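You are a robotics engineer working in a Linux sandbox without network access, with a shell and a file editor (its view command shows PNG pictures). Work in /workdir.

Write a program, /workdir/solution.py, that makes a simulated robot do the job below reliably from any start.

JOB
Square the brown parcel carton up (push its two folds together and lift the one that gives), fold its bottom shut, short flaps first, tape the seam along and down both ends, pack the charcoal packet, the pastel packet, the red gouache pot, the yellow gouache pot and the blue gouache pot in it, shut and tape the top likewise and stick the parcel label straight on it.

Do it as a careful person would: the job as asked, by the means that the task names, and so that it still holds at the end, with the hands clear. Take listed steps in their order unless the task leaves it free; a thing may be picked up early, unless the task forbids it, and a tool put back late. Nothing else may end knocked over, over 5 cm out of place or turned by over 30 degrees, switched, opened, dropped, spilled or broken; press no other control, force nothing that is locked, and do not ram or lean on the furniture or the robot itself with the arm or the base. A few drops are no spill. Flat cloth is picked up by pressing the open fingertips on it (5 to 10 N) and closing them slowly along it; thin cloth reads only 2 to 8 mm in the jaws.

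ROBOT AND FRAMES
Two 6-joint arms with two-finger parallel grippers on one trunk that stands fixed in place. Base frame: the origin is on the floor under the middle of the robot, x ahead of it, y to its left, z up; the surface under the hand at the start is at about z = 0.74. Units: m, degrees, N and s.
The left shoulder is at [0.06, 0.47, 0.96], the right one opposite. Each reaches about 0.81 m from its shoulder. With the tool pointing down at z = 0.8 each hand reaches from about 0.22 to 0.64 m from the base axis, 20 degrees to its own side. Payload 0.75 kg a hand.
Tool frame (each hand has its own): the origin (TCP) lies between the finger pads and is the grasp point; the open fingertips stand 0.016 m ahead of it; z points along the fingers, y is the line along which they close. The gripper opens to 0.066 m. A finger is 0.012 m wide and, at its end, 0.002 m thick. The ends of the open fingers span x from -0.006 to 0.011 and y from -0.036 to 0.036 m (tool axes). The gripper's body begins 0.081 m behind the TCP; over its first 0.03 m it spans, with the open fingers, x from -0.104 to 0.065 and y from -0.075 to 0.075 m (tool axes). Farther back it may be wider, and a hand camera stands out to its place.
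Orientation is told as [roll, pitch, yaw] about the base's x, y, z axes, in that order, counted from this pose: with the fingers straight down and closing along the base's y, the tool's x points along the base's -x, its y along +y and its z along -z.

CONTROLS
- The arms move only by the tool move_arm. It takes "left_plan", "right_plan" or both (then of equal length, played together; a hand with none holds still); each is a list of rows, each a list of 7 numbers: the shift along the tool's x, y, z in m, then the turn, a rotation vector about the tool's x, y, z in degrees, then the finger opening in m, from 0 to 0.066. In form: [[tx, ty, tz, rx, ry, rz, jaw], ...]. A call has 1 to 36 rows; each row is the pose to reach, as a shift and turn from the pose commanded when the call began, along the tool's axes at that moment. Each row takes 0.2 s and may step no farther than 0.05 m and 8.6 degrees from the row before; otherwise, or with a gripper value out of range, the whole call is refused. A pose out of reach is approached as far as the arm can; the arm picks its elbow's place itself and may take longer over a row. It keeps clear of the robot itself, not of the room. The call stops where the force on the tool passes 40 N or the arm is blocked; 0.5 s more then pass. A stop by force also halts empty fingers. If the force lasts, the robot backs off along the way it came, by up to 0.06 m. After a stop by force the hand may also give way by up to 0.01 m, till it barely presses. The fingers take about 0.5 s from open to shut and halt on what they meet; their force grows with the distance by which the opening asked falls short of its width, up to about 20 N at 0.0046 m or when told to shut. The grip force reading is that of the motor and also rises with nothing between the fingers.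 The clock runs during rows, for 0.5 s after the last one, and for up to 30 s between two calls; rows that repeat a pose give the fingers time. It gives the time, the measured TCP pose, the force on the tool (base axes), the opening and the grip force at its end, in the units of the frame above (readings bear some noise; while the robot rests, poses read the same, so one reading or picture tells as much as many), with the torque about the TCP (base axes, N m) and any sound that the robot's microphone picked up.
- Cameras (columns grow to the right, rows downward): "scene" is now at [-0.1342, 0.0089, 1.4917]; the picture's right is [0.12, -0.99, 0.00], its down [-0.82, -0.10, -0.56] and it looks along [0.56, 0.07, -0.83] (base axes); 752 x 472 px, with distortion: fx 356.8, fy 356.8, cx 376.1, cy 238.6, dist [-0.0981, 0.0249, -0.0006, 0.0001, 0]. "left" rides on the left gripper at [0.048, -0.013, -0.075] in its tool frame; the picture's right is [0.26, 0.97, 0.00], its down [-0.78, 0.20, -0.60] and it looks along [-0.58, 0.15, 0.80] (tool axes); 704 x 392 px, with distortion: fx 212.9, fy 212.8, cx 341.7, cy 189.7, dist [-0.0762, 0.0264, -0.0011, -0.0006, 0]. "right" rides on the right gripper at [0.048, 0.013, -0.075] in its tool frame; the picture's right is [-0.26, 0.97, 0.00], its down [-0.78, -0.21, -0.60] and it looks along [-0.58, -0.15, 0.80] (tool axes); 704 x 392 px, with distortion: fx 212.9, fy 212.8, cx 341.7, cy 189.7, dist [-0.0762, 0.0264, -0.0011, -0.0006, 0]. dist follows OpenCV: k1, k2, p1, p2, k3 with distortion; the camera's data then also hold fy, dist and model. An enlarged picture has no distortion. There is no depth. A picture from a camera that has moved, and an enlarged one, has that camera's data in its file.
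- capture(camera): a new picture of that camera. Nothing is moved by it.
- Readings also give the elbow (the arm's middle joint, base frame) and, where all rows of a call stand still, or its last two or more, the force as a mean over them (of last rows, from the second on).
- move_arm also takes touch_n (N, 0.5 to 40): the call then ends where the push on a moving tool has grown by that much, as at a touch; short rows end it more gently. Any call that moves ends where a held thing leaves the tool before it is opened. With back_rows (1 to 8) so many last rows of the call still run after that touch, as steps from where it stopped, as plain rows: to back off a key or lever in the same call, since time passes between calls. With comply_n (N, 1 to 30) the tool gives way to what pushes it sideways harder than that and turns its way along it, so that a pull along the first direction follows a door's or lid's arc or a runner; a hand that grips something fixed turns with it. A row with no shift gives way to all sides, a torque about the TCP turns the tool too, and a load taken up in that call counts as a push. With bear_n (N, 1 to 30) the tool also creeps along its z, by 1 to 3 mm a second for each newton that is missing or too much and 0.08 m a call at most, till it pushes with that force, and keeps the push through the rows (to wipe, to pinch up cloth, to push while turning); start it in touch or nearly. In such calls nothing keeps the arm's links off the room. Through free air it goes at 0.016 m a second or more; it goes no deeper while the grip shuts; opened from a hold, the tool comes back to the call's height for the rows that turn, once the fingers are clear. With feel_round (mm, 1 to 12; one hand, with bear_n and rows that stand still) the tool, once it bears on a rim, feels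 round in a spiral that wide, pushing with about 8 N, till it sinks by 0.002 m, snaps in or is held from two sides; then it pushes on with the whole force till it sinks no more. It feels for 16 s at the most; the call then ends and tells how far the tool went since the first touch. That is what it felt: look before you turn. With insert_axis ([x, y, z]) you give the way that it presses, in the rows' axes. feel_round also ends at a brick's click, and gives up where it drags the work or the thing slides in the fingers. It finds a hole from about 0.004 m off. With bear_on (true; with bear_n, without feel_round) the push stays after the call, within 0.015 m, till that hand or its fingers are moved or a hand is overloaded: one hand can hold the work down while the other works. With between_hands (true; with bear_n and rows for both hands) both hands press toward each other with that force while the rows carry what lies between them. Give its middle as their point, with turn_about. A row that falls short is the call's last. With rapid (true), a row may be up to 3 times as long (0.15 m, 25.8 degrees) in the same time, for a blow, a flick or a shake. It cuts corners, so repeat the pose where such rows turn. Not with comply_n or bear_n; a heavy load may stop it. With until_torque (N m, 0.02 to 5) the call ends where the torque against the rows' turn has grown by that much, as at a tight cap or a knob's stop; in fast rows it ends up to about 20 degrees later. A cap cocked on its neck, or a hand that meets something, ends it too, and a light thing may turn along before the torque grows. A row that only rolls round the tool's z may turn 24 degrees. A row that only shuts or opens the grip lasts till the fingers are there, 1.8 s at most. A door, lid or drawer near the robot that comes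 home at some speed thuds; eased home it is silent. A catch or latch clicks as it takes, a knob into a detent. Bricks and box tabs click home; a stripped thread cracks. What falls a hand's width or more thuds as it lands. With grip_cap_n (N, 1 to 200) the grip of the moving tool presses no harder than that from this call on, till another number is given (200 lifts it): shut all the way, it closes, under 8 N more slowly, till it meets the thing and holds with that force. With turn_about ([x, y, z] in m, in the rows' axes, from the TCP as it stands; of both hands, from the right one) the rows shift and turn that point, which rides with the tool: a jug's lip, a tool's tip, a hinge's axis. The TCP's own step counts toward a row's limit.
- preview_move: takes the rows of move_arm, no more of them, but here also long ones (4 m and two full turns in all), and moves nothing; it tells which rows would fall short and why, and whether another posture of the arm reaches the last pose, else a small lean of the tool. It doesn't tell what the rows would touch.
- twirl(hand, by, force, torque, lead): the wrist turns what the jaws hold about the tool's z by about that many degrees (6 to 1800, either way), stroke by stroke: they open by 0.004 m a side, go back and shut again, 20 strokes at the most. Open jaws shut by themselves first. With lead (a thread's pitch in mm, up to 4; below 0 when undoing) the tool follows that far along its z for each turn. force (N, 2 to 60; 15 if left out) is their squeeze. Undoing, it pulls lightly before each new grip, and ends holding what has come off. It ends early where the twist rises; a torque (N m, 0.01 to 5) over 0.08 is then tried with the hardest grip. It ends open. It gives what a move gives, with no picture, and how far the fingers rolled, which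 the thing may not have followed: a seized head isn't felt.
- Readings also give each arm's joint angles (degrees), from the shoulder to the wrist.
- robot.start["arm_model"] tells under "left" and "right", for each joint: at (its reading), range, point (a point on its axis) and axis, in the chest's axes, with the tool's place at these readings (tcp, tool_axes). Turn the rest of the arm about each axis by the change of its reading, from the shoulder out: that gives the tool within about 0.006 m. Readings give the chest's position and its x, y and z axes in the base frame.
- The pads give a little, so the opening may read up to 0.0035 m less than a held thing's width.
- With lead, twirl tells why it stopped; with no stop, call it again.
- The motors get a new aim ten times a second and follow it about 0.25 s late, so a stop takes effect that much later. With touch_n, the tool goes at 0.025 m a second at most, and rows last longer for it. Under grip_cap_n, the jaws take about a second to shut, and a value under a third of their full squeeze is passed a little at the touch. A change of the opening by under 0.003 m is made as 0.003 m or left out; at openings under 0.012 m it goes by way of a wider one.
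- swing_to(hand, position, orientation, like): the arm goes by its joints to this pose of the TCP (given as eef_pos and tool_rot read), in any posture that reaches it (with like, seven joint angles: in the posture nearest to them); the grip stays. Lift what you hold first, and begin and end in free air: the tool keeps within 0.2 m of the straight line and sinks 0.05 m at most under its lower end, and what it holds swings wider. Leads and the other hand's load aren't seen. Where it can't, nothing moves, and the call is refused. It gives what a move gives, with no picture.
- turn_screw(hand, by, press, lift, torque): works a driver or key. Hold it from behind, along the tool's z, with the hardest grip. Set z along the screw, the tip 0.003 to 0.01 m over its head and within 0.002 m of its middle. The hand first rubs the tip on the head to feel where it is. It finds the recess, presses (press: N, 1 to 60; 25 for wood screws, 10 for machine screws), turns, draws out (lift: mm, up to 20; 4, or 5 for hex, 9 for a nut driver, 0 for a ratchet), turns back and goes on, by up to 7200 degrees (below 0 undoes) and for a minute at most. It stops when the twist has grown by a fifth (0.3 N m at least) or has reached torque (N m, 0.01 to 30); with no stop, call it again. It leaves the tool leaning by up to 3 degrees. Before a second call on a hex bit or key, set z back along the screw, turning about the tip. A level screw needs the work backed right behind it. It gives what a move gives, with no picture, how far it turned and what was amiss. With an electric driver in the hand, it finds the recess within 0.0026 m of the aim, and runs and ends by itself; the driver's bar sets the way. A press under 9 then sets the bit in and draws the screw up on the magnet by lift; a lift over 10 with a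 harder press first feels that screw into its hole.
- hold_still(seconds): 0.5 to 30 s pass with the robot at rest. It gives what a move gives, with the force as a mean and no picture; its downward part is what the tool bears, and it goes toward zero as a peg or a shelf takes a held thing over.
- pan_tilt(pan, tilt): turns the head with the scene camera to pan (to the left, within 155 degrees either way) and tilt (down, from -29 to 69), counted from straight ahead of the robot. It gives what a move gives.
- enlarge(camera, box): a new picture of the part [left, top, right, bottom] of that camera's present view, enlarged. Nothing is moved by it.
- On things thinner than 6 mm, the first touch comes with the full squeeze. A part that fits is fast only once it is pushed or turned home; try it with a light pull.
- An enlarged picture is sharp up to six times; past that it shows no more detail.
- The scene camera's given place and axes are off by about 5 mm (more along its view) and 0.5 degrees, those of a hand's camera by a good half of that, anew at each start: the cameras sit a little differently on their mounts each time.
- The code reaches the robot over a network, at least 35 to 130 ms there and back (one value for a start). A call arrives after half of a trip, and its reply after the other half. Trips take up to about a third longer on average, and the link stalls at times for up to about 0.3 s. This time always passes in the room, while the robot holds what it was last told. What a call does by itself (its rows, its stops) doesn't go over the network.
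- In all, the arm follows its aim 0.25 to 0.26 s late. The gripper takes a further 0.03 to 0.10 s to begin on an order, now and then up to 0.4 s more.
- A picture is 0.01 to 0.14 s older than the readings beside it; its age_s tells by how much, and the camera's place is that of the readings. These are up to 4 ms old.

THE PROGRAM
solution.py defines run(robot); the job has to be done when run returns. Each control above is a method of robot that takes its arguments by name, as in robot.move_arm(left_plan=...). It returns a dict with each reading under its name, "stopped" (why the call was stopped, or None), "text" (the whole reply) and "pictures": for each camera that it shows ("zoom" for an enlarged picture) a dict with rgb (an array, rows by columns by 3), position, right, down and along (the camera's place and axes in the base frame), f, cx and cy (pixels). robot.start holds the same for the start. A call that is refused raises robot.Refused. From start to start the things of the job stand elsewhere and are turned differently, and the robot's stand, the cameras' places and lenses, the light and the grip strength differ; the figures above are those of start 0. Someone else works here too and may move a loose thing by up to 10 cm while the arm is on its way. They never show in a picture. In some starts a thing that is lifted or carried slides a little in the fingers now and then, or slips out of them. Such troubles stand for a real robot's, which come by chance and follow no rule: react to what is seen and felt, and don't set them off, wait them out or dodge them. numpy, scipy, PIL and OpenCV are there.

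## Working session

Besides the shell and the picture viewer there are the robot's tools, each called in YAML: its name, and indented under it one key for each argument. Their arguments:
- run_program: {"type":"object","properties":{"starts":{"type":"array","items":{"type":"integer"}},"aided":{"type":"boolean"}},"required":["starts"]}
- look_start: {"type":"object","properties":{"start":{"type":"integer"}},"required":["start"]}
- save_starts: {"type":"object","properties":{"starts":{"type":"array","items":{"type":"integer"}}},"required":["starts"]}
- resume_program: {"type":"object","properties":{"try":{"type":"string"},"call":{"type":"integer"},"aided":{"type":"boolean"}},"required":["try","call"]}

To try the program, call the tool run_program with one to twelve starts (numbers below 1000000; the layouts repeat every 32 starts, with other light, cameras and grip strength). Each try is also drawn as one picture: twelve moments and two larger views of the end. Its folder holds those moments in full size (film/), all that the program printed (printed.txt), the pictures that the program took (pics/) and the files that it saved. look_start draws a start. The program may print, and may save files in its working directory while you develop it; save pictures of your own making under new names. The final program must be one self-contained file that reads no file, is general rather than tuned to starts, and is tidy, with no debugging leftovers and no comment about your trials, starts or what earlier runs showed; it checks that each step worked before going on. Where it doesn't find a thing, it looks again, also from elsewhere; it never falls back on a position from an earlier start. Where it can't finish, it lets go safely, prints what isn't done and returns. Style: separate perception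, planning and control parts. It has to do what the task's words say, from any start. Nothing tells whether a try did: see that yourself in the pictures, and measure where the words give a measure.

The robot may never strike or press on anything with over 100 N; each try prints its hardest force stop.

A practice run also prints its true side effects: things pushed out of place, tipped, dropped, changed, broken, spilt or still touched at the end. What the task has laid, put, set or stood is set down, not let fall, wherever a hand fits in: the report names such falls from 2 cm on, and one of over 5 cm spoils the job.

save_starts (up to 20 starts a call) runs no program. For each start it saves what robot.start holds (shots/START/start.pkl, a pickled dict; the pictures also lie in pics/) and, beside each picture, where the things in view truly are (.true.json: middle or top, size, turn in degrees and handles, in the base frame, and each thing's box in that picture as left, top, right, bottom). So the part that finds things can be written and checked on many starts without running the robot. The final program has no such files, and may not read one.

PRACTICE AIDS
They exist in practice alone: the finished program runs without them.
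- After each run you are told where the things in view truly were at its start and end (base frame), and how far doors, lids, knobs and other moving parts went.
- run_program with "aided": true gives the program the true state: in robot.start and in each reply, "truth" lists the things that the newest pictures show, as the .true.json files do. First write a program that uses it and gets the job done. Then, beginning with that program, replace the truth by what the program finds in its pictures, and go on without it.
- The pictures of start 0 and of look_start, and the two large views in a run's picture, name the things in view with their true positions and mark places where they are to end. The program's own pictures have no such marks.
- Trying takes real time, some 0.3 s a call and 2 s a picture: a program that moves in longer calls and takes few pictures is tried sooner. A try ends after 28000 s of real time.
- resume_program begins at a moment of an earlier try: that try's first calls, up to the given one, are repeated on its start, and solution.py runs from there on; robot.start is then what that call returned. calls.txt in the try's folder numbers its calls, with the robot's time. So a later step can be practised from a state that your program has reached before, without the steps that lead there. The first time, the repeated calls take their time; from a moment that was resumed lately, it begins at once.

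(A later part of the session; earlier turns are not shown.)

```bash
cd /workdir && cat dev/src/c_view.py
```

```text
# ======================================================================================
# Perception: pictures and shapes in them
# ======================================================================================

def ramp(values, low, high):
    """-1 below the low value, 1 above the high one."""
    return np.clip((values - low) / (high - low) * 2 - 1, -1, 1)


def all_of(*scores):
    return np.minimum.reduce(scores)


class View:
    """An undistorted picture. Its hues count from that of the table, which takes out the colour cast."""

    def __init__(self, picture, mount=np.eye(4), table_hue=(0.0, 0.0)):
        axes = np.column_stack([picture["right"], picture["down"], picture["along"]])
        self.told = pose(picture["position"], axes)
        self.camera = self.told @ mount
        self.focal, self.centre = picture["f"], np.array([picture["cx"], picture["cy"]])
        self.rgb = cv2.GaussianBlur(picture["rgb"].astype(np.float32), (0, 0), 0.8)
        logs = np.log(self.rgb + 4)
        self.light = logs.mean(axis=2)
        self.red = logs[..., 0] - logs[..., 1] - np.float32(table_hue[0])
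        self.yellow = logs[..., 1] - logs[..., 2] - np.float32(table_hue[1])
        self.seen = np.ones(self.light.shape, bool)

    def hide(self, solids):
        self.seen &= self.mask(solids) == 0

    def only_seen(self, evidence):
        return (evidence * self.seen).astype(np.float32)

    def project(self, points):
        local = place(invert(self.camera), points)
        return self.centre + self.focal * local[..., :2] / local[..., 2:]

    def on_level(self, pixels, height):
        """Where the rays through pixels meet a level plane."""
        flat = (np.asarray(pixels, float) - self.centre) / self.focal
        rays = np.concatenate([flat, np.ones_like(flat[..., :1])], axis=-1) @ self.camera[:3, :3].T
        return self.camera[:3, 3] + rays * (height - self.camera[2, 3]) / rays[..., 2:]

    def scale(self, point):
        """Pixels per metre at a point."""
        return self.focal / place(invert(self.camera), point)[2]

    def mask(self, solids):
        """The pixels covered by convex solids, each given by its corners."""
        mask = np.zeros(self.light.shape, np.uint8)
        for corners in solids:
            pixels = np.clip(self.project(corners), -4000, 4000)
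            cv2.fillConvexPoly(mask, cv2.convexHull(np.round(pixels * 16).astype(np.int32)), 1, cv2.LINE_8, 4)
        return mask

    def sample(self, image, points):
        pixels = self.project(points)
        return map_coordinates(image, [pixels[..., 1], pixels[..., 0]], order=1, cval=0.0)


def grey(view):
    return all_of(ramp(-view.yellow, 0.04, 0.12), ramp(-np.abs(view.red - 0.08), -0.26, -0.16),
                  ramp(view.yellow, -0.55, -0.42))


def table_green(view):
    return all_of(ramp(-view.red, -0.14, -0.04), ramp(view.red, -0.26, -0.16), ramp(view.yellow, -0.26, -0.16))


def brown(view):
    return all_of(ramp(view.red, 0.11, 0.21), ramp(view.yellow - view.red, -0.48, -0.36),
                  ramp(-view.yellow, -0.46, -0.36), ramp(view.yellow, -0.12, -0.02))


def red(view):
    return all_of(ramp(view.red - view.yellow, 0.36, 0.52), ramp(view.red, 0.3, 0.4))


def yellow(view):
    return all_of(ramp(view.yellow, 0.2, 0.3), ramp(view.yellow - view.red, -0.06, 0.06))


def blue(view):
    return ramp(-view.yellow, 0.36, 0.5)


def green(view):
    return ramp(-view.red, 0.14, 0.26)


def table_light(view):
    bare = (table_green(view) > 0) & view.seen
    return float(np.median(view.light[bare] if bare.sum() > 500 else view.light))


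def black(view):
    """Dark or neutral, as a black thing with a white label is."""
    dark = all_of(ramp(table_light(view) - view.light, 0.6, 1.0), ramp(-np.hypot(view.red, view.yellow), -0.42, -0.3))
    return np.maximum(grey(view), dark)


def white(view):
    """Bright paper, with the print on it filled in."""
    light = cv2.morphologyEx(view.light, cv2.MORPH_CLOSE, np.ones((9, 9), np.uint8))
    return all_of(ramp(light - table_light(view), 0.05, 0.45), ramp(-cv2.medianBlur(view.yellow, 5), -0.02, 0.06))


def against_ground(colour):
    """Evidence for a coloured thing on wood or on the table; print and other things count neither way."""
    def evidence(view):
        ground = all_of(np.maximum(brown(view), table_green(view)), -grey(view))
        return np.maximum(colour(view), np.minimum(-ground, 0))

    return evidence


def refine(view, evidence, solids_at, start, steps):
    """The parameters for which a model's outline takes in the most evidence."""
    def cost(change):
        return -cv2.sumElems(cv2.multiply(evidence, view.mask(solids_at(start + change * steps)), dtype=cv2.CV_32F))[0]

    start, steps = np.asarray(start, float), np.asarray(steps, float)
    change = np.zeros(len(start))
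    for size in (1.0, 0.4):
        simplex = change + size * np.vstack([np.zeros(len(start)), np.eye(len(start))])
        change = minimize(cost, change, method="Nelder-Mead",
                          options={"initial_simplex": simplex, "xatol": 0.03, "fatol": np.inf}).x
    return start + change * steps


def agreement(view, evidence, solids):
    """The share of a model that is in view, and the shares of that part which speak for and against it."""
    mask = view.mask(solids) > 0
    area = max(cv2.contourArea(cv2.convexHull(view.project(corners).astype(np.float32))) for corners in solids)
    shown = evidence[mask & view.seen]
    count = max(len(shown), 1)
    return count / max(mask.sum(), area, 1), (shown > 0.2).sum() / count, (shown < -0.2).sum() / count


def search(view, evidence, solids, height, centre, reach, yaws, cell=0.004):
    """The x, y and yaw at which the plan of the solids best matches the evidence on a level plane."""
    half = int(max(np.linalg.norm(corners[:, :2], axis=1).max() for corners in solids) / cell) + 4
    count = int(reach / cell)
    steps = np.arange(-count - half, count + half + 1) * cell
    grid = np.stack(np.broadcast_arrays(centre[0] + steps, centre[1] + steps[:, None], height), axis=-1)
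    plan = np.where(np.abs(grid[..., 1]) < TABLE_HALF_WIDTH, view.sample(evidence, grid), -0.5).astype(np.float32)
    found = []
    for yaw in yaws:
        inside = np.zeros((2 * half + 1,) * 2, np.float32)
        for corners in solids:
            cells = np.round((corners @ turn(Z, yaw).T)[:, :2] / cell + half).astype(np.int32)
            cv2.fillConvexPoly(inside, cv2.convexHull(cells), 1)
        ring = cv2.dilate(inside, np.ones((7, 7), np.uint8)) - inside
        scores = cv2.matchTemplate(plan, inside - 0.5 * ring, cv2.TM_CCORR)
        _, best, _, (column, row) = cv2.minMaxLoc(scores)
        found.append((best, centre[0] + (column - count) * cell, centre[1] + (row - count) * cell, yaw))
    return np.array(max(found)[1:])


@dataclass(frozen=True, eq=False)
class Thing:
    """Something that lies on a level surface: its convex solids, with the origin at its foot."""
    name: str
    solids: tuple
    colour: object
    foot: float
    yaws: range

    @property
    def size(self):
        return np.ptp(np.vstack(self.solids), axis=0)

    def at(self, frame):
        return [place(frame, corners) for corners in self.solids]


def packet(name, length, height, colour):
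    return Thing(name, (block((-length / 2, length / 2), (-0.0225, 0.0225), (0, height)),), colour, BOARD_Z,
                 range(-90, 90, 6))


def pot(name, colour):
    return Thing(name, (drum(0, 0, 0.021, (0, 0.036)), drum(0, 0, 0.019, (0.036, 0.052))), against_ground(colour), BOARD_Z,
                 range(1))


def wedge(half_length, half_width):
    """A part of the flat carton, which stands a little off the table toward its right fold."""
    across = (-half_width, half_width)
    return np.vstack([block((-half_length,), across, (0.0, 0.008)), block((half_length,), across, (0.006, 0.014)),
                      block((WIDTH - FLAT_HALF,), across, (0.0, 0.014))])


GOODS = (packet("charcoal packet", 0.14, 0.024, black), packet("pastel packet", 0.085, 0.022, against_ground(green)),
         pot("red gouache pot", red), pot("yellow gouache pot", yellow), pot("blue gouache pot", blue))
FLAT_CARTON = Thing("carton", (wedge(FLAT_HALF + 0.002, WALL / 2), wedge(FLAT_HALF - 0.003, WALL / 2 + FLAP)),
                    brown, TABLE_Z, range(-180, 0, 4))
GUN = Thing("tape gun", (block((-0.153, -0.033), (-0.0255, -0.0055), (0.014, 0.044)), drum(0.036, 0.0085, 0.037, (0.054,))),
            red, TABLE_Z, range(-180, 180, 5))
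LABEL = Thing("label", (block((-LABEL_LENGTH / 2, LABEL_LENGTH / 2), (-LABEL_WIDTH / 2, LABEL_WIDTH / 2), (0,)),),
              white, TABLE_Z + LABEL_Z, range(-90, 90, 5))


def locate(view, thing, near, reach):
    """The frame of a thing near a place, or None if the picture does not show it."""
    evidence = view.only_seen(thing.colour(view))
    top = thing.foot + np.vstack(thing.solids)[:, 2].max()
    x, y, yaw = search(view, evidence, thing.solids, top - 0.3 * thing.size[2], near, reach, thing.yaws)
    x, y, yaw = refine(view, evidence, lambda guess: thing.at(level(*guess[:2], thing.foot, guess[2])),
                       [x, y, yaw], [0.006, 0.006, 4.0 * (len(thing.yaws) > 1)])
    frame = level(x, y, thing.foot, yaw)
    shown, for_it, against_it = agreement(view, evidence, thing.at(frame))
    return frame if shown > 0.45 and for_it > 0.45 and against_it < 0.2 else None


def tube(frame, angle):
    """The carton with all its flaps straight, and its walls at an angle to each other."""
    cos, sin = cos_sin(angle)
    corners = block((-END + 0.001, END - 0.001), (-1, 1), (-WALL / 2 - FLAP, WALL / 2 + FLAP))
    corners[:, :2] = corners[:, :1] * [1, 0] + corners[:, 1:2] * [cos * WIDTH / 2, sin * WIDTH / 2 + CARD]
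    return [place(frame, corners)]


def lying(x, y, yaw, angle=90):
    """The frame of a carton that lies on a long wall, with its bottom flaps toward the robot."""
    return pose([x, y, TABLE_Z + CARD + cos_sin(angle)[1] * WIDTH / 2], turn(Z, yaw) @ turn(X, 90))


class Room:
    """How far places on the table are from anything that is not bare table."""
    CELL, CORNER = 0.004, np.array([0.15, -0.6])

    def __init__(self, view, leaving):
        rows, columns = np.indices((160, 300))
        grid = np.dstack([self.CORNER + self.CELL * np.dstack([rows, columns]), np.full(rows.shape, TABLE_Z)])
        gone = cv2.dilate(view.mask(leaving), np.ones((13, 13), np.uint8)) > 0
        taken = view.sample(((table_green(view) < 0) & view.seen & ~gone).astype(float), grid) > 0.5
        taken = cv2.morphologyEx(taken.astype(np.uint8), cv2.MORPH_OPEN, np.ones((3, 3), np.uint8))
        self.distance = self.CELL * (cv2.distanceTransform(1 - taken, cv2.DIST_L2, 5)
                                     - cv2.distanceTransform(taken, cv2.DIST_L2, 5))

    def around(self, points):
        """The least distance of the points; below zero where they are in something."""
        cells = (points[:, :2] - self.CORNER) / self.CELL
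        return map_coordinates(self.distance, cells.T, order=1, mode="nearest").min()


# ======================================================================================
# Perception: the robot itself
# ======================================================================================

DECK = block((0.0, 0.19), (-0.7, 0.7), (0.835,))
HAND_SOLIDS = (block((-0.035, 0.035), (-0.08, 0.08), (-0.19, -0.078)),
               block((-0.108, 0.0), (-0.04, 0.04), (-0.14, -0.078)),
               block((0.0, 0.075), (-0.035, 0.035), (-0.13, -0.06)))
SURVEY_POSTURES = np.array([[37, 41, 75, 25, 69, -149], [53, 34, 61, 61, 83, -159], [33, 34, 112, 94, 92, -144],
                            [58, 40, 67, 47, 68, -79], [31, 33, 90, 65, 61, -9], [52, 36, 83, 86, 26, 45],
                            [40, 19, 115, 78, 39, 58], [48, 24, 77, 21, 83, 19]], float)
MOUNT_SPREAD = np.array([0.0035, 0.0035, 0.006, 0.4, 0.4, 0.4])
OFFSET_SPREAD = np.array([1.0, 0.8, 0.8, 2.5, 2.5, 2.0])


def finger(side, width, length=0.02, margin=0.0):
    """Corners of the end of a finger, in the tool frame."""
    def section(back):
        half, thickness = 0.0052 + 0.24 * back + margin, min(0.0015 + 0.5 * back, 0.028) + margin
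        return block((-half, half), side * (width / 2 + np.array([0.0003 - margin, thickness])), (margin - back,))

    return np.vstack([section(0.0), section(min(length, 0.05)), section(length)]) + FINGERTIP


def robot_solids(hand, joints, width):
    tool, points, _ = chain(hand, joints)
    solids = [place(tool, corners) for corners in HAND_SOLIDS]
    solids += [place(tool, finger(side, width, 0.095, 0.003)) for side in (-1, 1)]
    ends = [points[0], points[2], points[4], backed(tool, 0.15)[:3, 3]]
    cube = block(*[(-0.035, 0.035)] * 3)
    return solids + [np.vstack([first + cube, second + cube]) for first, second in zip(ends, ends[1:])]


def find_fingertips(view, tool, width):
    """Pairs of a point in the tool frame and its pixel, for each fingertip that stands out."""
    darkest, ground = np.percentile(view.rgb[..., 1], [5, 75])
    dark = np.maximum(ramp((ground - view.rgb[..., 1]) / (ground - darkest + 1), 0.3, 0.7),
                      ramp(-view.yellow, 0.06, 0.2)).astype(np.float32)
    reach, play, rim = (np.array([0.035, 0.004, 0.004]) * view.scale(tool[:3, 3])).astype(int)
    masks = [view.mask([place(tool, finger(side, width))]) for side in (-1, 1)]
    both = masks[0] | masks[1]
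    left, top, wide, high = cv2.boundingRect(cv2.dilate(both, np.ones((2 * rim + 1,) * 2, np.uint8)))
    window = np.pad(dark, reach)[top:top + high + 2 * reach, left:left + wide + 2 * reach]
    rows, columns = np.indices(dark.shape)
    scores = []
    for side, mask in zip((-1, 1), masks):
        end, root = view.project(place(tool, FINGERTIP + [[0, side * width / 2, 0], [0, side * width / 2, -0.018]]))
        ahead = (columns - root[0]) * (end - root)[0] + (rows - root[1]) * (end - root)[1] > 0
        ring = cv2.dilate(mask, cv2.getStructuringElement(cv2.MORPH_ELLIPSE, (2 * rim + 1,) * 2)) > both
        template = ((mask.astype(np.float32) - ring) * ahead)[top:top + high, left:left + wide]
        scores.append(cv2.matchTemplate(window, template / (np.abs(template).sum() + 1), cv2.TM_CCORR))
    column, row = cv2.minMaxLoc((scores[0] + scores[1])[play:-play, play:-play])[3]
    found = []
    for side, score in zip((-1, 1), scores):
        _, best, _, spot = cv2.minMaxLoc(score[row:row + 2 * play + 1, column:column + 2 * play + 1])
        point = FINGERTIP + [0, side * width / 2, -0.004]
        if best > 0.6:
            found.append((point, view.project(place(tool, point)) + np.add(spot, (column, row)) - reach))
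    return found


class Calibration:
    """Finds the scene camera's mounting error and the errors of the joint readings from the fingertips."""

    def __init__(self):
        self.sightings, self.touches = [], []
        self.mount, self.offset = self._unpack(np.zeros(18))

    @staticmethod
    def _unpack(values):
        shift, tilt = np.split(values[:6] * MOUNT_SPREAD, 2)
        return (pose(shift, Rotation.from_rotvec(tilt, degrees=True).as_matrix()),
                dict(zip(HANDS, values[6:].reshape(2, 6) * OFFSET_SPREAD)))

    def _misfits(self, values):
        mount, offset = self._unpack(values)
        misfits = []
        for hand, told, point, camera, slope in self.sightings:
            spot = place(invert(camera @ mount) @ corrected(hand, *told, offset[hand]), point)
            misfits += list(spot[:2] - slope * spot[2])
        for hand, told, corners, height in self.touches:
            misfits.append(place(corrected(hand, *told, offset[hand]), corners)[:, 2].min() - height)
        return np.r_[np.array(misfits) / 0.0008, values]

    def solve(self):
        """Returns the typical misfit that is left."""
        result = least_squares(self._misfits, np.zeros(18), loss="soft_l1")
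        self.mount, self.offset = self._unpack(result.x)
        return 0.0008 * np.median(np.abs(result.fun[:-18]))


# ======================================================================================
# Perception: looking
# ======================================================================================

HEAD_TILT = 56


class Eyes:
    """Takes the pictures, and finds things in them."""

    def __init__(self, arms):
        self.arms = arms
        self.calibration = Calibration()
        self.table_hue = (0.0, 0.0)
        self.lens = None

    def turn_head(self, pan):
        self.arms.call("pan_tilt", pan=pan, tilt=HEAD_TILT)
        self.lens = self.arms.call("capture", camera="scene")["pictures"]["scene"]

    def look(self, point, radius):
        """An enlarged picture that shows at least so much on every side of a point."""
        whole = View(self.lens)
        flat = (whole.project(point) - whole.centre) / whole.focal
        pixel = whole.centre + whole.focal * flat * (1 + self.lens.get("dist", [0])[0] * min(flat @ flat, 1.5))
        size = np.array(whole.light.shape[::-1])
        half = size * min(radius * whole.scale(point) / size[1], 0.5)
        pixel = np.clip(pixel, half, size - half)
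        reply = self.arms.call("enlarge", camera="scene", box=np.r_[pixel - half, pixel + half].astype(int).tolist())
        view = View(reply["pictures"]["zoom"], self.calibration.mount, self.table_hue)
        view.hide([DECK] + [corners for hand in HANDS
                            for corners in robot_solids(hand, self.arms.joints(hand), self.arms.width(hand))])
        return view

    def learn_table_hue(self):
        self.table_hue = (0.0, 0.0)
        view = self.look(np.array([0.65, 0.15, TABLE_Z]), 0.25)
        spots = block(np.linspace(0.55, 0.85, 30), np.linspace(-0.05, 0.4, 30), (TABLE_Z,))
        self.table_hue = tuple(np.median(view.sample(hue, spots)) for hue in (view.red, view.yellow))

    def sight_fingertips(self, hand):
        tool = self.arms.measured(hand)
        view = self.look(tool[:3, 3], 0.08)
        found = find_fingertips(view, tool, self.arms.width(hand))
        self.calibration.sightings += [(hand, self.arms.told(hand), point, view.told, (pixel - view.centre) / view.focal)
                                       for point, pixel in found]
        return len(found)

    def update_calibration(self):
        misfit = self.calibration.solve()
        for hand in HANDS:
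            self.arms.set_offset(hand, self.calibration.offset[hand])
        return misfit

    def spot(self, thing, near, reach):
        """One look for a thing within a distance of a place."""
        centre = np.array([near[0], near[1], thing.foot])
        return locate(self.look(centre, reach + 0.55 * thing.size.max()), thing, near, reach)

    def find(self, thing, near, reach=0.11):
        """The frame of a thing. Failing a first look it looks wider, then from other places."""
        frame = self.spot(thing, near, reach)
        if frame is None:
            for hand in self.arms.free_hands():
                self.arms.park(hand)
            frame = self.spot(thing, near, reach + 0.1)
        for pan in (25, -25):
            if frame is None:
                self.turn_head(pan)
                frame = self.spot(thing, near, reach + 0.2)
                self.turn_head(0)
        if frame is None:
            raise Trouble(f"the {thing.name} is not to be seen")
        return frame

    def room(self, leaving):
        """The free room on the table once the given solids have left it."""
        return Room(self.look(np.array([0.42, 0.0, TABLE_Z]), 0.33), leaving)

    def lying_carton(self, x, y, yaw, angle):
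        """The frame and wall angle of the opened carton, or None if there is none about there."""
        view = self.look(lying(x, y, yaw)[:3, 3], 0.26)
        evidence = view.only_seen(brown(view))
        found = refine(view, evidence, lambda guess: tube(lying(*guess), guess[3]), [x, y, yaw, angle],
                       [0.02, 0.02, 6, 8])
        shown, for_it, _ = agreement(view, evidence, tube(lying(*found), found[3]))
        return (lying(*found), found[3]) if shown > 0.4 and for_it > 0.85 else None
```

```bash
cd /workdir && cat dev/src/d_plan.py dev/src/e_job.py dev/overlay.py dev/exp.py dev/dry.py dev/build.py dev/out.sh dev/ds.py dev/lg.py
```

```text
# ======================================================================================
# Planning: hand poses
# ======================================================================================

SIGN = {LEFT: -1, RIGHT: 1}  # the end of the carton's x axis at which each hand works


def pitched(direction, pitch):
    cos, sin = cos_sin(pitch)
    return cos * unit(direction) - sin * Z


def level_jaws(direction, pitch):
    """Tool axes along a level direction, pitched down, closing sideways and with the camera underneath."""
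    return tool_axes(pitched(direction, pitch), np.cross(Z, direction))


def rolled(rotation, angle):
    return rotation @ turn(Z, angle)


def with_point_at(point, rotation, local):
    """The tool pose that brings a point of the tool frame to a place."""
    return pose(point - rotation @ local, rotation)


def tip_corners(jaw):
    return FINGERTIP + block((-0.0055, 0.0055), (-jaw / 2 - 0.002, jaw / 2 + 0.002), (0.001,))


def touching(point, normal, rotation, jaw):
    """The fingertips over a point of a surface, with their nearest corner on it."""
    corners = tip_corners(jaw) @ rotation.T
    middle = corners.mean(axis=0)
    return pose(point - middle - normal * ((corners - middle) @ normal).min(), rotation)


def both(poses_of, *arguments):
    """Paths for both hands, from a function of the hand and one waypoint's arguments."""
    return {hand: [poses_of(hand, *values) for values in zip(*arguments)] for hand in HANDS}


# Making room --------------------------------------------------------------------------

GUN_ASIDE = np.array([0.335, -0.29])
SQUARING_PLACE = np.array([0.485, 0.02, -90.0])


def outline(xs, ys, count=12):
    return block(np.linspace(*xs, count), np.linspace(*ys, count), (0.0,))


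GUN_BULK = (drum(*GUN_ROLL[:2], ROLL_RADIUS, (0.0, 0.056)), block((-0.155, -0.03), (-0.03, 0.0), (0.0, 0.05)),
            block((-0.04, 0.0), (-0.03, 0.035), (0.0, 0.01)),
            np.vstack([drum(*GUN_ROLLER[:2], 0.016, (0.0, 0.058)), block((0.06,), (-0.03, 0.04), (0.0, 0.058))]))


def gun_hold(gun):
    """Straight down on the handle, with the hand's camera toward the roller."""
    return gun @ pose(GUN_HOLD + GUN_Z * Z, rolled(DOWN, 180))


def gun_aside(room, gun):
    """Where the gun lies least in the way: near the robot, and as far to the right as there is room."""
    def cost(frame):
        gap = room.around(place(frame, np.vstack(GUN_BULK)))
        return np.linalg.norm(frame[:2, 3] - GUN_ASIDE) + 0.0005 * abs(yaw_of(frame)) - 5 * min(gap, 0.012)

    return min((level(GUN_ASIDE[0], y, TABLE_Z, yaw) for y in np.arange(-0.3, -0.2, 0.005) for yaw in (-6, 0, 6)), key=cost)


def squaring_place(room):
    """Where the flat carton, with the fingers beside both its folds, has room."""
    half = FLAT_HALF + CARD
    needed = np.vstack([outline((-half, half), (-0.137, 0.137), 30), outline((-half - 0.03, -half), (-0.045, 0.045)),
                        outline((half, half + 0.045), (-0.025, 0.025))])

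    def cost(change):
        x, y, yaw = SQUARING_PLACE + change
        gap = room.around(place(level(x, y, TABLE_Z, yaw), needed))
        return np.linalg.norm(change * [1, 1, 0.004]) - 5 * min(gap, 0.012)

    changes = block(np.arange(-0.04, 0.021, 0.01), np.arange(-0.05, 0.051, 0.005), (-9, -6, -3, 0, 3, 6, 9))
    x, y, yaw = SQUARING_PLACE + min(changes, key=cost)
    return level(x, y, TABLE_Z, yaw)


def on_flat_carton(hand, flat, height):
    """The open fingertips over the flat carton's walls."""
    rotation = level_jaws(-SIGN[hand] * flat[:3, 0], 65)
    return touching(place(flat, [SIGN[hand] * 0.125, 0.0, 0.008 + height]), Z, rotation, JAW_OPEN)


# Squaring -----------------------------------------------------------------------------

FRONT_CORNER = FINGERTIP + [-0.0055, 0.0, 0.001]
KNIFE_EDGE = FINGERTIP + [0.0, -JAW_OPEN / 2, 0.001]
OVERBEND = 135


def at_fold(hand, flat, angle, squeeze, height=0.0):
    """The left fingertips at the left fold, or the right hand's lower fingertip at the right one.

    Up to square the right fold rises round the crease next to it. Beyond, it stays and the left fold rises.
    """
    crease = np.array([LENGTH - FLAT_HALF, 0.0, CARD])
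    (cos, sin), (cos_over, sin_over) = cos_sin(min(angle, 90)), cos_sin(max(angle - 90, 0))
    right = crease + WIDTH * np.array([cos, 0.0, sin]) - 0.001 * Z
    left = crease + LENGTH * np.array([-cos_over, 0.0, sin_over])
    left += [np.interp(angle, [30, 90], [0, -CARD]), 0.0, np.interp(angle, [30, 90], [0.001, 0.012])]
    inward = -SIGN[hand] * unit(right - left)
    if hand == LEFT:
        rotation = level_jaws(flat[:3, 0], np.interp(angle, [35, 88, 120], [74, 43, 25]))
        return with_point_at(place(flat, left + squeeze * inward + height * Z), rotation, FRONT_CORNER)
    rotation = tool_axes(pitched(-flat[:3, 0], np.interp(angle, [10, 60, 90, 140], [75, 45, 45, 25])), Z)
    return with_point_at(place(flat, right + squeeze * inward + height * Z), rotation, KNIFE_EDGE)


# Holding the carton by its short flaps ------------------------------------------------

def on_short_flap(hand, carton, slant, shift=0.0, bend=0.0):
    """The jaws round the free edge of a short flap, slanted in its plane from its own direction."""
    (cos, sin), side = cos_sin(bend), SIGN[hand]
    flap = np.array([side * sin, 0.0, cos])
    point = [side * (END - CARD / 2), shift, SHORT_HINGE] + 0.062 * flap
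    pointing = -cos_sin(slant)[0] * flap - cos_sin(slant)[1] * Y
    return carton @ pose(point, tool_axes(pointing, np.cross(flap, Y)))


def bottom_up(x, y, yaw):
    """The frame of a carton that stands on the edges of its top flaps."""
    return level(x, y, TABLE_Z + LONG_HINGE + FLAP, yaw)


# ======================================================================================
# The job
# ======================================================================================

WORK_AREA = {FLAT_CARTON: ([0.37, 0.03], 0.17), GUN: ([0.38, -0.27], 0.16), LABEL: ([0.42, -0.42], 0.15)}


class Job:
    def __init__(self, robot):
        self.arms = Arms(robot)
        self.eyes = Eyes(self.arms)
        self.gun = self.gun_home = self.carton = None

    def reach(self, paths, **options):
        """Brings hands to the start of their paths."""
        for hand, path in paths.items():
            self.arms.travel(hand, path)

    def park(self, hands=HANDS):
        for hand in hands:
            self.arms.park(hand)

    def hover(self, thing, frame, paths_for):
        """Brings the hands near a thing, and again if it has been moved meanwhile. Gives its frame."""
        for _ in range(4):
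            self.reach(paths_for(frame))
            before, frame = frame, self.eyes.find(thing, frame[:2, 3])
            moved, turned = apart(before, frame)
            if moved < 0.015 and turned < 10 and not self.arms.parked(*paths_for(frame)):
                return frame
        raise Trouble(f"the {thing.name} does not stay put")

    # Getting ready --------------------------------------------------------------------

    def calibrate(self):
        arms, eyes = self.arms, self.eyes
        arms.grip({hand: JAW_OPEN for hand in HANDS})
        for hand in HANDS:
            arms.synchronise(hand)
            arms.glide(hand, [PARK_JOINTS])
        eyes.turn_head(0)
        eyes.learn_table_hue()
        for hand in HANDS:
            seen = 0
            for joints in SURVEY_POSTURES:
                arms.glide(hand, [joints, joints])
                seen += eyes.sight_fingertips(hand)
            arms.glide(hand, [PARK_JOINTS])
            if seen < len(SURVEY_POSTURES):
                raise Trouble(f"the {hand} fingertips are not to be seen")
        if eyes.update_calibration() > 0.002:
            raise Trouble("the camera and the arms do not agree")

    def feel_table(self, hand, tool):
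        """Touches the table from just above it, and corrects the calibration by what is felt."""
        arms = self.arms
        corners = tip_corners(JAW_OPEN)
        arms.follow({hand: raised(tool, TABLE_Z + 0.002 - place(tool, corners)[:, 2].min())}, step=0.01)
        if arms.feel_down(hand) and place(arms.measured(hand), corners)[:, 2].min() < TABLE_Z + 0.0055:
            self.eyes.calibration.touches += [(hand, arms.told(hand), corners, TABLE_Z)] * 3
            self.eyes.update_calibration()
        arms.move({hand: raised(tool, 0.015)}, step=0.01)

    def draw_gun_aside(self):
        arms, eyes = self.arms, self.eyes
        gun = self.hover(GUN, eyes.find(GUN, *WORK_AREA[GUN]),
                         lambda frame: {RIGHT: [raised(gun_hold(frame), 0.1), gun_hold(frame)]})
        self.gun_home = gun
        arms.park(RIGHT)
        self.gun = gun_aside(eyes.room([place(gun, corners) for corners in GUN_BULK]), gun)
        self.grasp_gun(gun)
        arms.follow({RIGHT: gun_hold(self.gun)}, step=0.012)
        self.let_go_of_gun()

    def grasp_gun(self, gun, force=FULL_GRIP):
        arms = self.arms
        gun = self.hover(GUN, gun, lambda frame: {RIGHT: [raised(gun_hold(frame), 0.1), gun_hold(frame)]})
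        arms.follow({RIGHT: [raised(gun_hold(gun), 0.05), gun_hold(gun)]}, step=0.015)
        arms.grip({RIGHT: 0.0}, force)
        if abs(arms.width(RIGHT) - HANDLE_WIDTH) > 0.005:
            raise Trouble("the gun's handle is not in the jaws")
        return gun

    def let_go_of_gun(self):
        self.arms.grip({RIGHT: JAW_OPEN})
        self.arms.follow({RIGHT: raised(self.arms.wanted(RIGHT), 0.12)})

    def lay_carton_ready(self):
        """Slides the flat carton to where the fingers can get at both folds. Gives its frame."""
        arms, eyes = self.arms, self.eyes
        self.park()
        flat = eyes.find(FLAT_CARTON, *WORK_AREA[FLAT_CARTON])
        goal = squaring_place(eyes.room(FLAT_CARTON.at(flat)))
        for attempt in range(4):
            moved, turned = apart(flat, goal)
            if moved < 0.008 + 0.004 * attempt and turned < 3 + attempt:
                return flat
            flat = self.hover(FLAT_CARTON, flat, lambda frame: both(on_flat_carton, [frame, frame, goal], [0.08, 0, 0]))
            arms.follow(both(on_flat_carton, [flat] * 2, [0.02, -0.004]), step=0.012)
            show(arms, 'pressed')
            arms.follow(both(on_flat_carton, [goal], [-0.004]), step=0.012, angle=2)
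            show(arms, 'dragged')
            arms.follow(both(on_flat_carton, [goal], [0.08]))
            flat = eyes.find(FLAT_CARTON, goal[:2, 3], 0.15)
            print('flat', mm(flat[:2, 3]), yaw_of(flat).round(1), 'goal', mm(goal[:2, 3]), yaw_of(goal).round(1))
        raise Trouble("the flat carton cannot be slid into the clear")

    # Squaring -------------------------------------------------------------------------

    def open_carton(self, flat, height):
        """Pushes the folds together and lifts the right one, to well beyond square for the creases to set."""
        arms = self.arms

        def folds(angles, squeezes):
            return both(lambda hand, angle, squeeze: at_fold(hand, flat, angle, squeeze, height * (hand == RIGHT)),
                        angles, squeezes)

        beside = folds([2], [-0.012])
        arms.follow({hand: [raised(path[0], 0.06), raised(path[0], 0.02)] for hand, path in beside.items()})
        for hand in HANDS:
            self.feel_table(hand, beside[hand][0])
        for _ in range(3):
            arms.follow(folds([2, 2], [-0.008, -0.003]), step=0.005, hold=1)
            show(arms, 'beside')
            if max(abs(arms.lag(hand)[2]) for hand in HANDS) < 0.001:
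                break
            arms.take_up_lag(*HANDS)
            arms.follow({hand: raised(path[0], 0.012) for hand, path in beside.items()})
        arms.follow(folds([2], [0.012]), step=0.005, hold=1)
        show(arms, 'pre'); angles('wall')
        for rising in np.array_split(np.arange(4, 91, 2), 4):
            arms.follow(folds(rising, np.interp(rising, [35, 90], [0.012, 0.007])), step=0.012)
            show(arms, 'th%d' % rising[-1]); angles('wall')
        beyond = np.arange(95, OVERBEND + 1, 5)
        arms.follow(folds(beyond, [0.005] * len(beyond)), step=0.015)
        show(arms, 'over'); angles('wall')
        arms.wait(30)
        back = np.arange(OVERBEND - 5, 84, -5)
        arms.follow(folds(back, np.interp(back, [105, 110], [0.001, 0.003])), step=0.015)
        along = flat[:3, 0]
        arms.follow({LEFT: [shifted(arms.wanted(LEFT), offset) for offset in (0.03 * (Z - along), 0.15 * Z - 0.05 * along)],
                     RIGHT: [shifted(arms.wanted(RIGHT), offset) for offset in (0.04 * along, 0.06 * (Z + along))]},
                    step=0.012)
        angles('wall')
# ---- DEV OVERLAY ----
import sys,pickle,glob,copy,traceback,time,os
np.set_printoptions(precision=3,suppress=True,linewidth=200)
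mm=lambda v:np.round(np.asarray(v)*1e3).astype(int)
class DEV: n=0; log=[]; snaps={}; truth={}; shots=[]; job=None; dry=False
_call=Arms.call
def _dcall(s,name,**kw):
    r=_call(s,name,**kw); DEV.n+=1
    for t in r.get('truth',[]): DEV.truth[t['name'].replace('brown parcel ','')]=t
    DEV.now={t['name'].replace('brown parcel ',''):t for t in r.get('truth',[])}
    DEV.log.append((DEV.n,name,{k:v for k,v in kw.items() if 'plan' not in k},{k:v for k,v in r.items() if k not in('pictures','text')},{h:s.aim[h].wanted for h in HANDS}))
    if r.get('stopped'): print(f'  [{DEV.n}] STOP',r['stopped'][:70])
    if r.get('heard') and 'rip' not in r['heard']: print(f'  [{DEV.n}] heard',r['heard'])
    return r
Arms.call=_dcall
def show(arms,tag,hs=HANDS,q=False):
    print(f'[{DEV.n}] {tag}',' | '.join(f"{h[0]} p{mm(arms.measured(h)[:3,3])} e{mm(arms.lag(h))} w{arms.width(h)*1e3:.0f}"+(f" q{arms.joints(h).round().astype(int)}" if q else "") for h in hs))
def angles(*keys):
    print('   T',' '.join(sorted('%s=%d'%(''.join(w[0] for w in n.split()[1:]),t['now']) for n,t in DEV.now.items() if 'now' in t and (not keys or any(k in n for k in keys)))))
def keep(tag,pic,arms,**extra):
    DEV.shots.append(dict(tag=tag,n=DEV.n,pic={**pic,'rgb':cv2.imencode('.png',pic['rgb'])[1]},truth=copy.deepcopy(DEV.truth),now=copy.deepcopy(DEV.now),tool={h:arms.measured(h) for h in HANDS},width={h:arms.width(h) for h in HANDS},**extra))
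import io
class _P(pickle.Pickler):
    def persistent_id(s,o):
        if o is DEV.robot: return '@robot'
        if isinstance(o,Thing): return '#'+o.name
        if isinstance(o,type) and globals().get(o.__name__) is o and o.__module__==__name__: return o.__name__
class _U(pickle.Unpickler):
    def persistent_load(s,k): return DEV.robot if k=='@robot' else [t for t in GOODS+(GUN,LABEL,FLAT_CARTON) if t.name==k[1:]][0] if k[0]=='#' else globals()[k]
def _dumps(o):
    import copyreg
    def red(x): return (object.__new__,(type(x),),x.__dict__)
    f=io.BytesIO(); p=_P(f); p.dispatch_table={c:red for c in globals().values() if isinstance(c,type) and c.__module__==__name__ and not issubclass(c,Exception)}; p.dump(o); return f.getvalue()
def snap(name):
    j=DEV.job; j.arms.reading={k:v for k,v in j.arms.reading.items() if k!='pictures'}
    DEV.snaps[name]=(DEV.n,_dumps((j,DEV.truth))); print(f'== {name} @{DEV.n} t={j.arms.reading.get("t")}')
def restore(run,name,start='*'):
    if DEV.dry and start=='*' and not glob.glob('/workdir/runs/%03d_*/snap.pkl'%run): return None
    DEV.snaps=pickle.load(open(sorted(glob.glob('/workdir/runs/%03d_start%s/snap.pkl'%(run,start)))[0],'rb')); DEV.n,blob=DEV.snaps[name]
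    DEV.job,DEV.truth=_U(io.BytesIO(blob)).load(); DEV.now=dict(DEV.truth); return DEV.job
_look=Eyes.look
def _dlook(s,point,radius,*a,**k):
    c=s.arms.call
    def cc(name,**kw):
        r=c(name,**kw)
        if 'zoom' in r.get('pictures',{}): keep(sys._getframe(3).f_code.co_name,r['pictures']['zoom'],s.arms,mount=s.calibration.mount,hue=s.table_hue,q={h:s.arms.joints(h) for h in HANDS})
        return r
    s.arms.call=cc
    try: return _look(s,point,radius,*a,**k)
    finally: del s.arms.call
Eyes.look=_dlook
def cal(J): c=J.eyes.calibration; print('cal',len(c.sightings),len(c.touches)//3,mm(c.mount[:3,3]),turn_vector(c.mount[:3,:3]).round(1),c.offset[LEFT].round(1),c.offset[RIGHT].round(1))
def tru(name):
    t=DEV.truth.get(name); return t and '%s %s y%s t%s'%(name,mm(t.get('centre',t.get('top'))),t.get('yaw'),t.get('tilt'))
def fr(F): return 'None' if F is None else '%s y%.0f'%(mm(F[:3,3]),yaw_of(F))
def dev_run(robot,main):
    sys.stdout=open('out.txt','w',buffering=1); DEV.dry=getattr(robot,'dry',False); DEV.robot=robot
    try: main(robot)
    except Exception: print(' < '.join('%s:%d'%(f.name,f.lineno) for f in traceback.extract_tb(sys.exc_info()[2])[::-1][:7]),'\nERROR',repr(sys.exc_info()[1])[:300])
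    finally:
        if not DEV.dry and getattr(DEV,'away',True): robot.pan_tilt(pan=150,tilt=0)
        pickle.dump(DEV.log,open('log.pkl','wb')); pickle.dump(DEV.snaps,open('snap.pkl','wb')); pickle.dump(DEV.shots,open('shots.pkl','wb'))
def main(robot):
    J=DEV.job=Job(robot); A=J.arms
    J.calibrate(); cal(J); snap('cal')
    J.draw_gun_aside(); print('gun',fr(J.gun_home),fr(J.gun),tru('red tape gun')); snap('gun')
    flat=J.lay_carton_ready(); print(tru('carton')); J.flat=flat; snap('flat')
    J.reach(both(lambda h,a,z:raised(at_fold(h,flat,a,0),z),[2,2,30,60,90,135],[.08,0,0,0,0,0]))
    J.open_carton(flat,0); cal(J)
    c=place(flat,[LENGTH/2-FLAT_HALF,0,0]); r=J.eyes.lying_carton(c[0],c[1],yaw_of(flat),85)
    print(r and (fr(r[0]),r[1]),tru('carton'),tru('carton back wall')); J.carton=r and r[0]; snap('open')
def run(robot): dev_run(robot,main)
"""offline kinematic dry run of solution.py: perception returns what is expected; warns of jumps, stretched arms, table/deck/hand-hand contact"""
import sys,os,pickle,re,traceback,numpy as np
sys.path.insert(0,'/workdir'); os.makedirs('/tmp/dry',exist_ok=True); os.chdir('/tmp/dry'); sys.dont_write_bytecode=True
import solution as S
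from scipy.spatial import ConvexHull
class Fake:
    dry=True
    class Refused(Exception): pass
    start=pickle.load(open('/workdir/shots/3/start.pkl','rb'))
    def __getattr__(s,name):
        def f(**kw):
            if name in('capture','enlarge'): p=s.start['pictures']; return dict(stopped=None,pictures={**p,'zoom':p['scene']})
            for k in('left_plan','right_plan'):
                if k in kw: assert len(kw[k])<=36; W.t+=.2*len(kw[k])/(1+('left_plan' in kw and 'right_plan' in kw))
            W.t+=.6+kw.get('seconds',0); return dict(stopped=None)
        return f
class W: t=0; seen=set(); world={}; width={}
A=S.Arms
A.measured=(lambda o:lambda s,h:s.aim[h].wanted if hasattr(s,'aim') else o(s,h))(A.measured)
A.joints=(lambda o:lambda s,h:s.aim[h].joints if hasattr(s,'aim') else o(s,h))(A.joints)
A.feel_down=lambda s,*a,**k:False
S.Eyes.sight_fingertips=lambda s,h:2; S.Eyes.update_calibration=lambda s:0
S.refine=lambda v,e,f,start,steps:np.array(start,float); S.agreement=lambda *a:(1,1,0)
S.Room.around=lambda s,p:.02
def caller(): return [f for f in traceback.extract_stack() if f.filename.endswith('solution.py')]
S.locate=lambda v,t,near,reach:S.level(*near,t.foot,-90 if t is S.FLAT_CARTON else 0)
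A.width=(lambda o:lambda s,h:o(s,h) if not hasattr(s,'jaw') else s.jaw[h] or {'gun':.022,'ite':.043,'goo':.043,'lab':.0005}.get(next((k for f in caller()[::-1] for k in('gun','ite','goo','lab') if k in f.name),0),.004))(A.width)
if os.path.exists('/workdir/dev/dry_patch.py'): exec(open('/workdir/dev/dry_patch.py').read())
def warn(kind,msg):
    w=[f for f in caller() if f.name not in('_send','move','follow','glide','travel','reach','run','dev_run','park')][-1]
    if (kind,w.lineno) not in W.seen: W.seen.add((kind,w.lineno)); print(f'   ! {msg} in {w.name}:{w.lineno}')
BODY=[S.block((-.03,.03),(-.075,.075),(-.16,-.081)),S.block((-.104,0),(-.025,.025),(-.12,-.081)),S.block((0,.065),(-.02,.02),(-.11,-.07))]
def cloud(T): return np.vstack([S.place(T,b) for b in BODY])
_send=A._send
def send(s,aims,opt):
    for h,a in aims.items():
        Q=np.array([x.joints for x in a]); j=abs(np.diff(Q,axis=0)).max()
        if j>22: warn('j'+h,f'{h} jump {j:.0f}')
        if Q[:,2].min()<50: warn('q'+h,f'{h} q3min {Q[:,2].min():.0f}')
        P=np.vstack([cloud(x.wanted) for x in a])
        if P[:,2].min()<.765: warn('t'+h,f'{h} body z {P[:,2].min():.3f}')
        if P[P[:,0]<.19,2].min(initial=1)<.845: warn('d'+h,f'{h} over deck z {P[P[:,0]<.19,2].min():.3f}')
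    n=max(map(len,aims.values())); g=9
    for i in range(n):
        T=[aims[h][min(i,len(aims[h])-1)].wanted if h in aims else s.aim[h].wanted for h in S.HANDS]
        if np.linalg.norm(T[0][:3,3]-T[1][:3,3])<.4:
            for a,b in((0,1),(1,0)):
                P=S.place(S.invert(T[b]),np.vstack([S.place(T[a],(x[:,None]*w+x[None]*(1-w)).reshape(-1,3)) for x in BODY for w in(.5,.25)]))
                for B in BODY: g=min(g,np.linalg.norm(np.maximum(np.maximum(B.min(0)-P,P-B.max(0)),0),axis=1).min())
    if g<.02: warn('h',f'hands {g*1e3:.0f} mm apart')
    return _send(s,aims,opt)
A._send=send
S.show=S.angles=lambda *a,**k:None
S.run(Fake()); sys.stdout=sys.__stdout__; print(''.join(l for l in open('out.txt') if re.search(sys.argv[1] if sys.argv[1:] else '!|ERROR|<|==',l)),'t',round(W.t))
"""build.py [dev 'python lines for the overlay config']  -> /workdir/solution.py"""
import sys,glob
src=''.join(open(f).read() for f in sorted(glob.glob('/workdir/dev/src/*.py')))
if len(sys.argv)>1:
    src+='\n\n'+open('/workdir/dev/overlay.py').read()+'\n'+open('/workdir/dev/exp.py').read()
open('/workdir/solution.py','w').write(src.rstrip()+'\n')
#!/bin/bash
# out.sh [regex]: out.txt of every start of the newest run
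cd /workdir; N=${N:-$(ls runs | grep -E '^[0-9]' | sort -n | tail -1 | cut -c1-3)}
for d in runs/${N}_*; do echo "#### $d"; grep -E "${1:-.}" $d/out.txt | cut -c1-${W:-170} | tail -${T:-60}; done
import sys,glob,pickle,cv2,numpy as np,os
sys.dont_write_bytecode=True
for f in sorted(glob.glob('/workdir/dev/src/*.py')): exec(compile(open(f).read(),f,'exec'))
np.set_printoptions(precision=3,suppress=True,linewidth=200)
mm=lambda v:np.round(np.asarray(v)*1e3).astype(int)
def folders(run): return sorted(glob.glob('/workdir/runs/%03d_*'%run),key=lambda d:int(d.split('start')[-1]))
def shots(run,tag=None,start=None):
    out=[]
    for d in folders(run):
        st=int(d.split('start')[-1])
        if start is not None and st not in np.atleast_1d(start) or not os.path.exists(d+'/shots.pkl'): continue
        for s in pickle.load(open(d+'/shots.pkl','rb')):
            if tag is None or s['tag'].startswith(tag):
                s['pic']['rgb']=cv2.imdecode(s['pic']['rgb'],1); s['start']=st; s['run']=run; out.append(s)
    return out
def tile(ims,cols,scale=1,labels=None,out='/workdir/dev/a.png'):
    h,w=ims[0].shape[:2]; w,h=int(w*scale),int(h*scale); I=[]
    for i,im in enumerate(ims):
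        im=cv2.resize(np.ascontiguousarray(im[:,:,::-1] if im.ndim==3 else np.dstack([im]*3)),(w,h),interpolation=cv2.INTER_AREA)
        if labels: cv2.putText(im,str(labels[i]),(3,14),0,.5,(0,0,0),3); cv2.putText(im,str(labels[i]),(3,14),0,.5,(0,255,255),1)
        I.append(im)
    I+=[np.zeros_like(I[0])]*(-len(I)%cols); cv2.imwrite(out,np.vstack([np.hstack(I[i:i+cols]) for i in range(0,len(I),cols)]))
def sheet(S,cols,scale): tile([s['pic']['rgb'] for s in S],cols,scale,['%d %s %d'%(s['start'],s['tag'],s['n']) for s in S])
def proj(c,P):
    P=np.atleast_2d(P)-c['position']; z=P@c['along']; x=P@c['right']/z; y=P@c['down']/z
    k1,k2,p1,p2,k3=c.get('dist',[0]*5); r=x*x+y*y; g=1+k1*r+k2*r*r
    return np.column_stack([c['f']*(x*g+2*p1*x*y+p2*(r+2*x*x))+c['cx'],c.get('fy',c['f'])*(y*g+p1*(r+2*y*y)+2*p2*x*y)+c['cy']])
def onz(c,uv,z):
    uv=np.atleast_2d(np.asarray(uv,float)); K=np.array([[c['f'],0,c['cx']],[0,c.get('fy',c['f']),c['cy']],[0,0,1]])
    n=cv2.undistortPointsIter(uv.reshape(-1,1,2),K,np.asarray(c.get('dist',np.zeros(5)),float),None,None,(3,40,1e-8)).reshape(-1,2)
    d=n[:,:1]*c['right']+n[:,1:]*c['down']+c['along']; return c['position']+d*((z-c['position'][2])/d[:,2:])
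def cuboid(t):
    s=np.array(t['size'])/2; return place(level(*t['centre'],t['yaw']),np.array(list(itertools.product(*[(-x,x) for x in s]))))
def nudged(c,v):
    R=Rotation.from_rotvec(v[3:]).as_matrix(); return {**c,'position':c['position']+v[:3],**{k:R@c[k] for k in('right','down','along')}}
def truecam(S):
    """camera correction from truth boxes"""
    obs=[]
    for s in S:
        H,W=s['pic']['rgb'].shape[:2]
        for n,t in s['now'].items():
            if 'box' in t and n in('charcoal packet','pastel packet','parcel label','parcel goods board','label feeder') and min(t['box'][:2])>2 and t['box'][2]<W-3 and t['box'][3]<H-3: obs.append((s['pic'],cuboid(t),np.array(t['box']),n))
    def res(v):
        o=[]
        for c,P,b,n in obs: p=proj(nudged(c,v),P); o.append(np.r_[p.min(0),p.max(0)]-b)
        return np.r_[np.ravel(o),v[:3]/.01,v[3:]/.02]
    r=least_squares(res,np.zeros(6),loss='cauchy',x_scale=.005); return r.x,r.fun[:-6].reshape(-1,4),[o[3] for o in obs]
def hue(st,run):
    v=View(shots(run,'flat',st)[0]['pic']); P=np.array([[x,y,.74] for x in np.arange(.55,.66,.02) for y in np.arange(-.05,.25,.02)])
    return np.median(v.sample(v.red,P)),np.median(v.sample(v.yellow,P))
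g8=lambda e:np.clip(128+127*e,0,255).astype(np.uint8)
def draw(im,v,solids,c=(0,255,255)):
    for s in solids: cv2.polylines(im,[cv2.convexHull(v.project(s).round().astype(np.int32))],True,c,1)
    return im
"""lg.py run start from to [names]: truth per call"""
import sys,pickle,numpy as np
r,s,a,b=map(int,sys.argv[1:5]); keys=sys.argv[5:] or ['carton']
for n,name,kw,rp,w in pickle.load(open('/workdir/runs/%03d_start%d/log.pkl'%(r,s),'rb')):
    if a<=n<=b:
        T={t['name'].replace('brown parcel ',''):t for t in rp.get('truth',[])}
        f=lambda t:'%s%s'%((np.array(t.get('centre',t.get('top')))*1e3).round().astype(int),' '.join('%s%s'%(k[0],t[k]) for k in('yaw','tilt','now') if k in t))
        print(n,name[:4],' | '.join(f(T[k]) if k in T else '-' for k in keys),*[(np.array(rp[h+'_eef_pos'])*1e3).round().astype(int) for h in('left','right') if h+'_eef_pos' in rp],rp.get('heard') or '')
```

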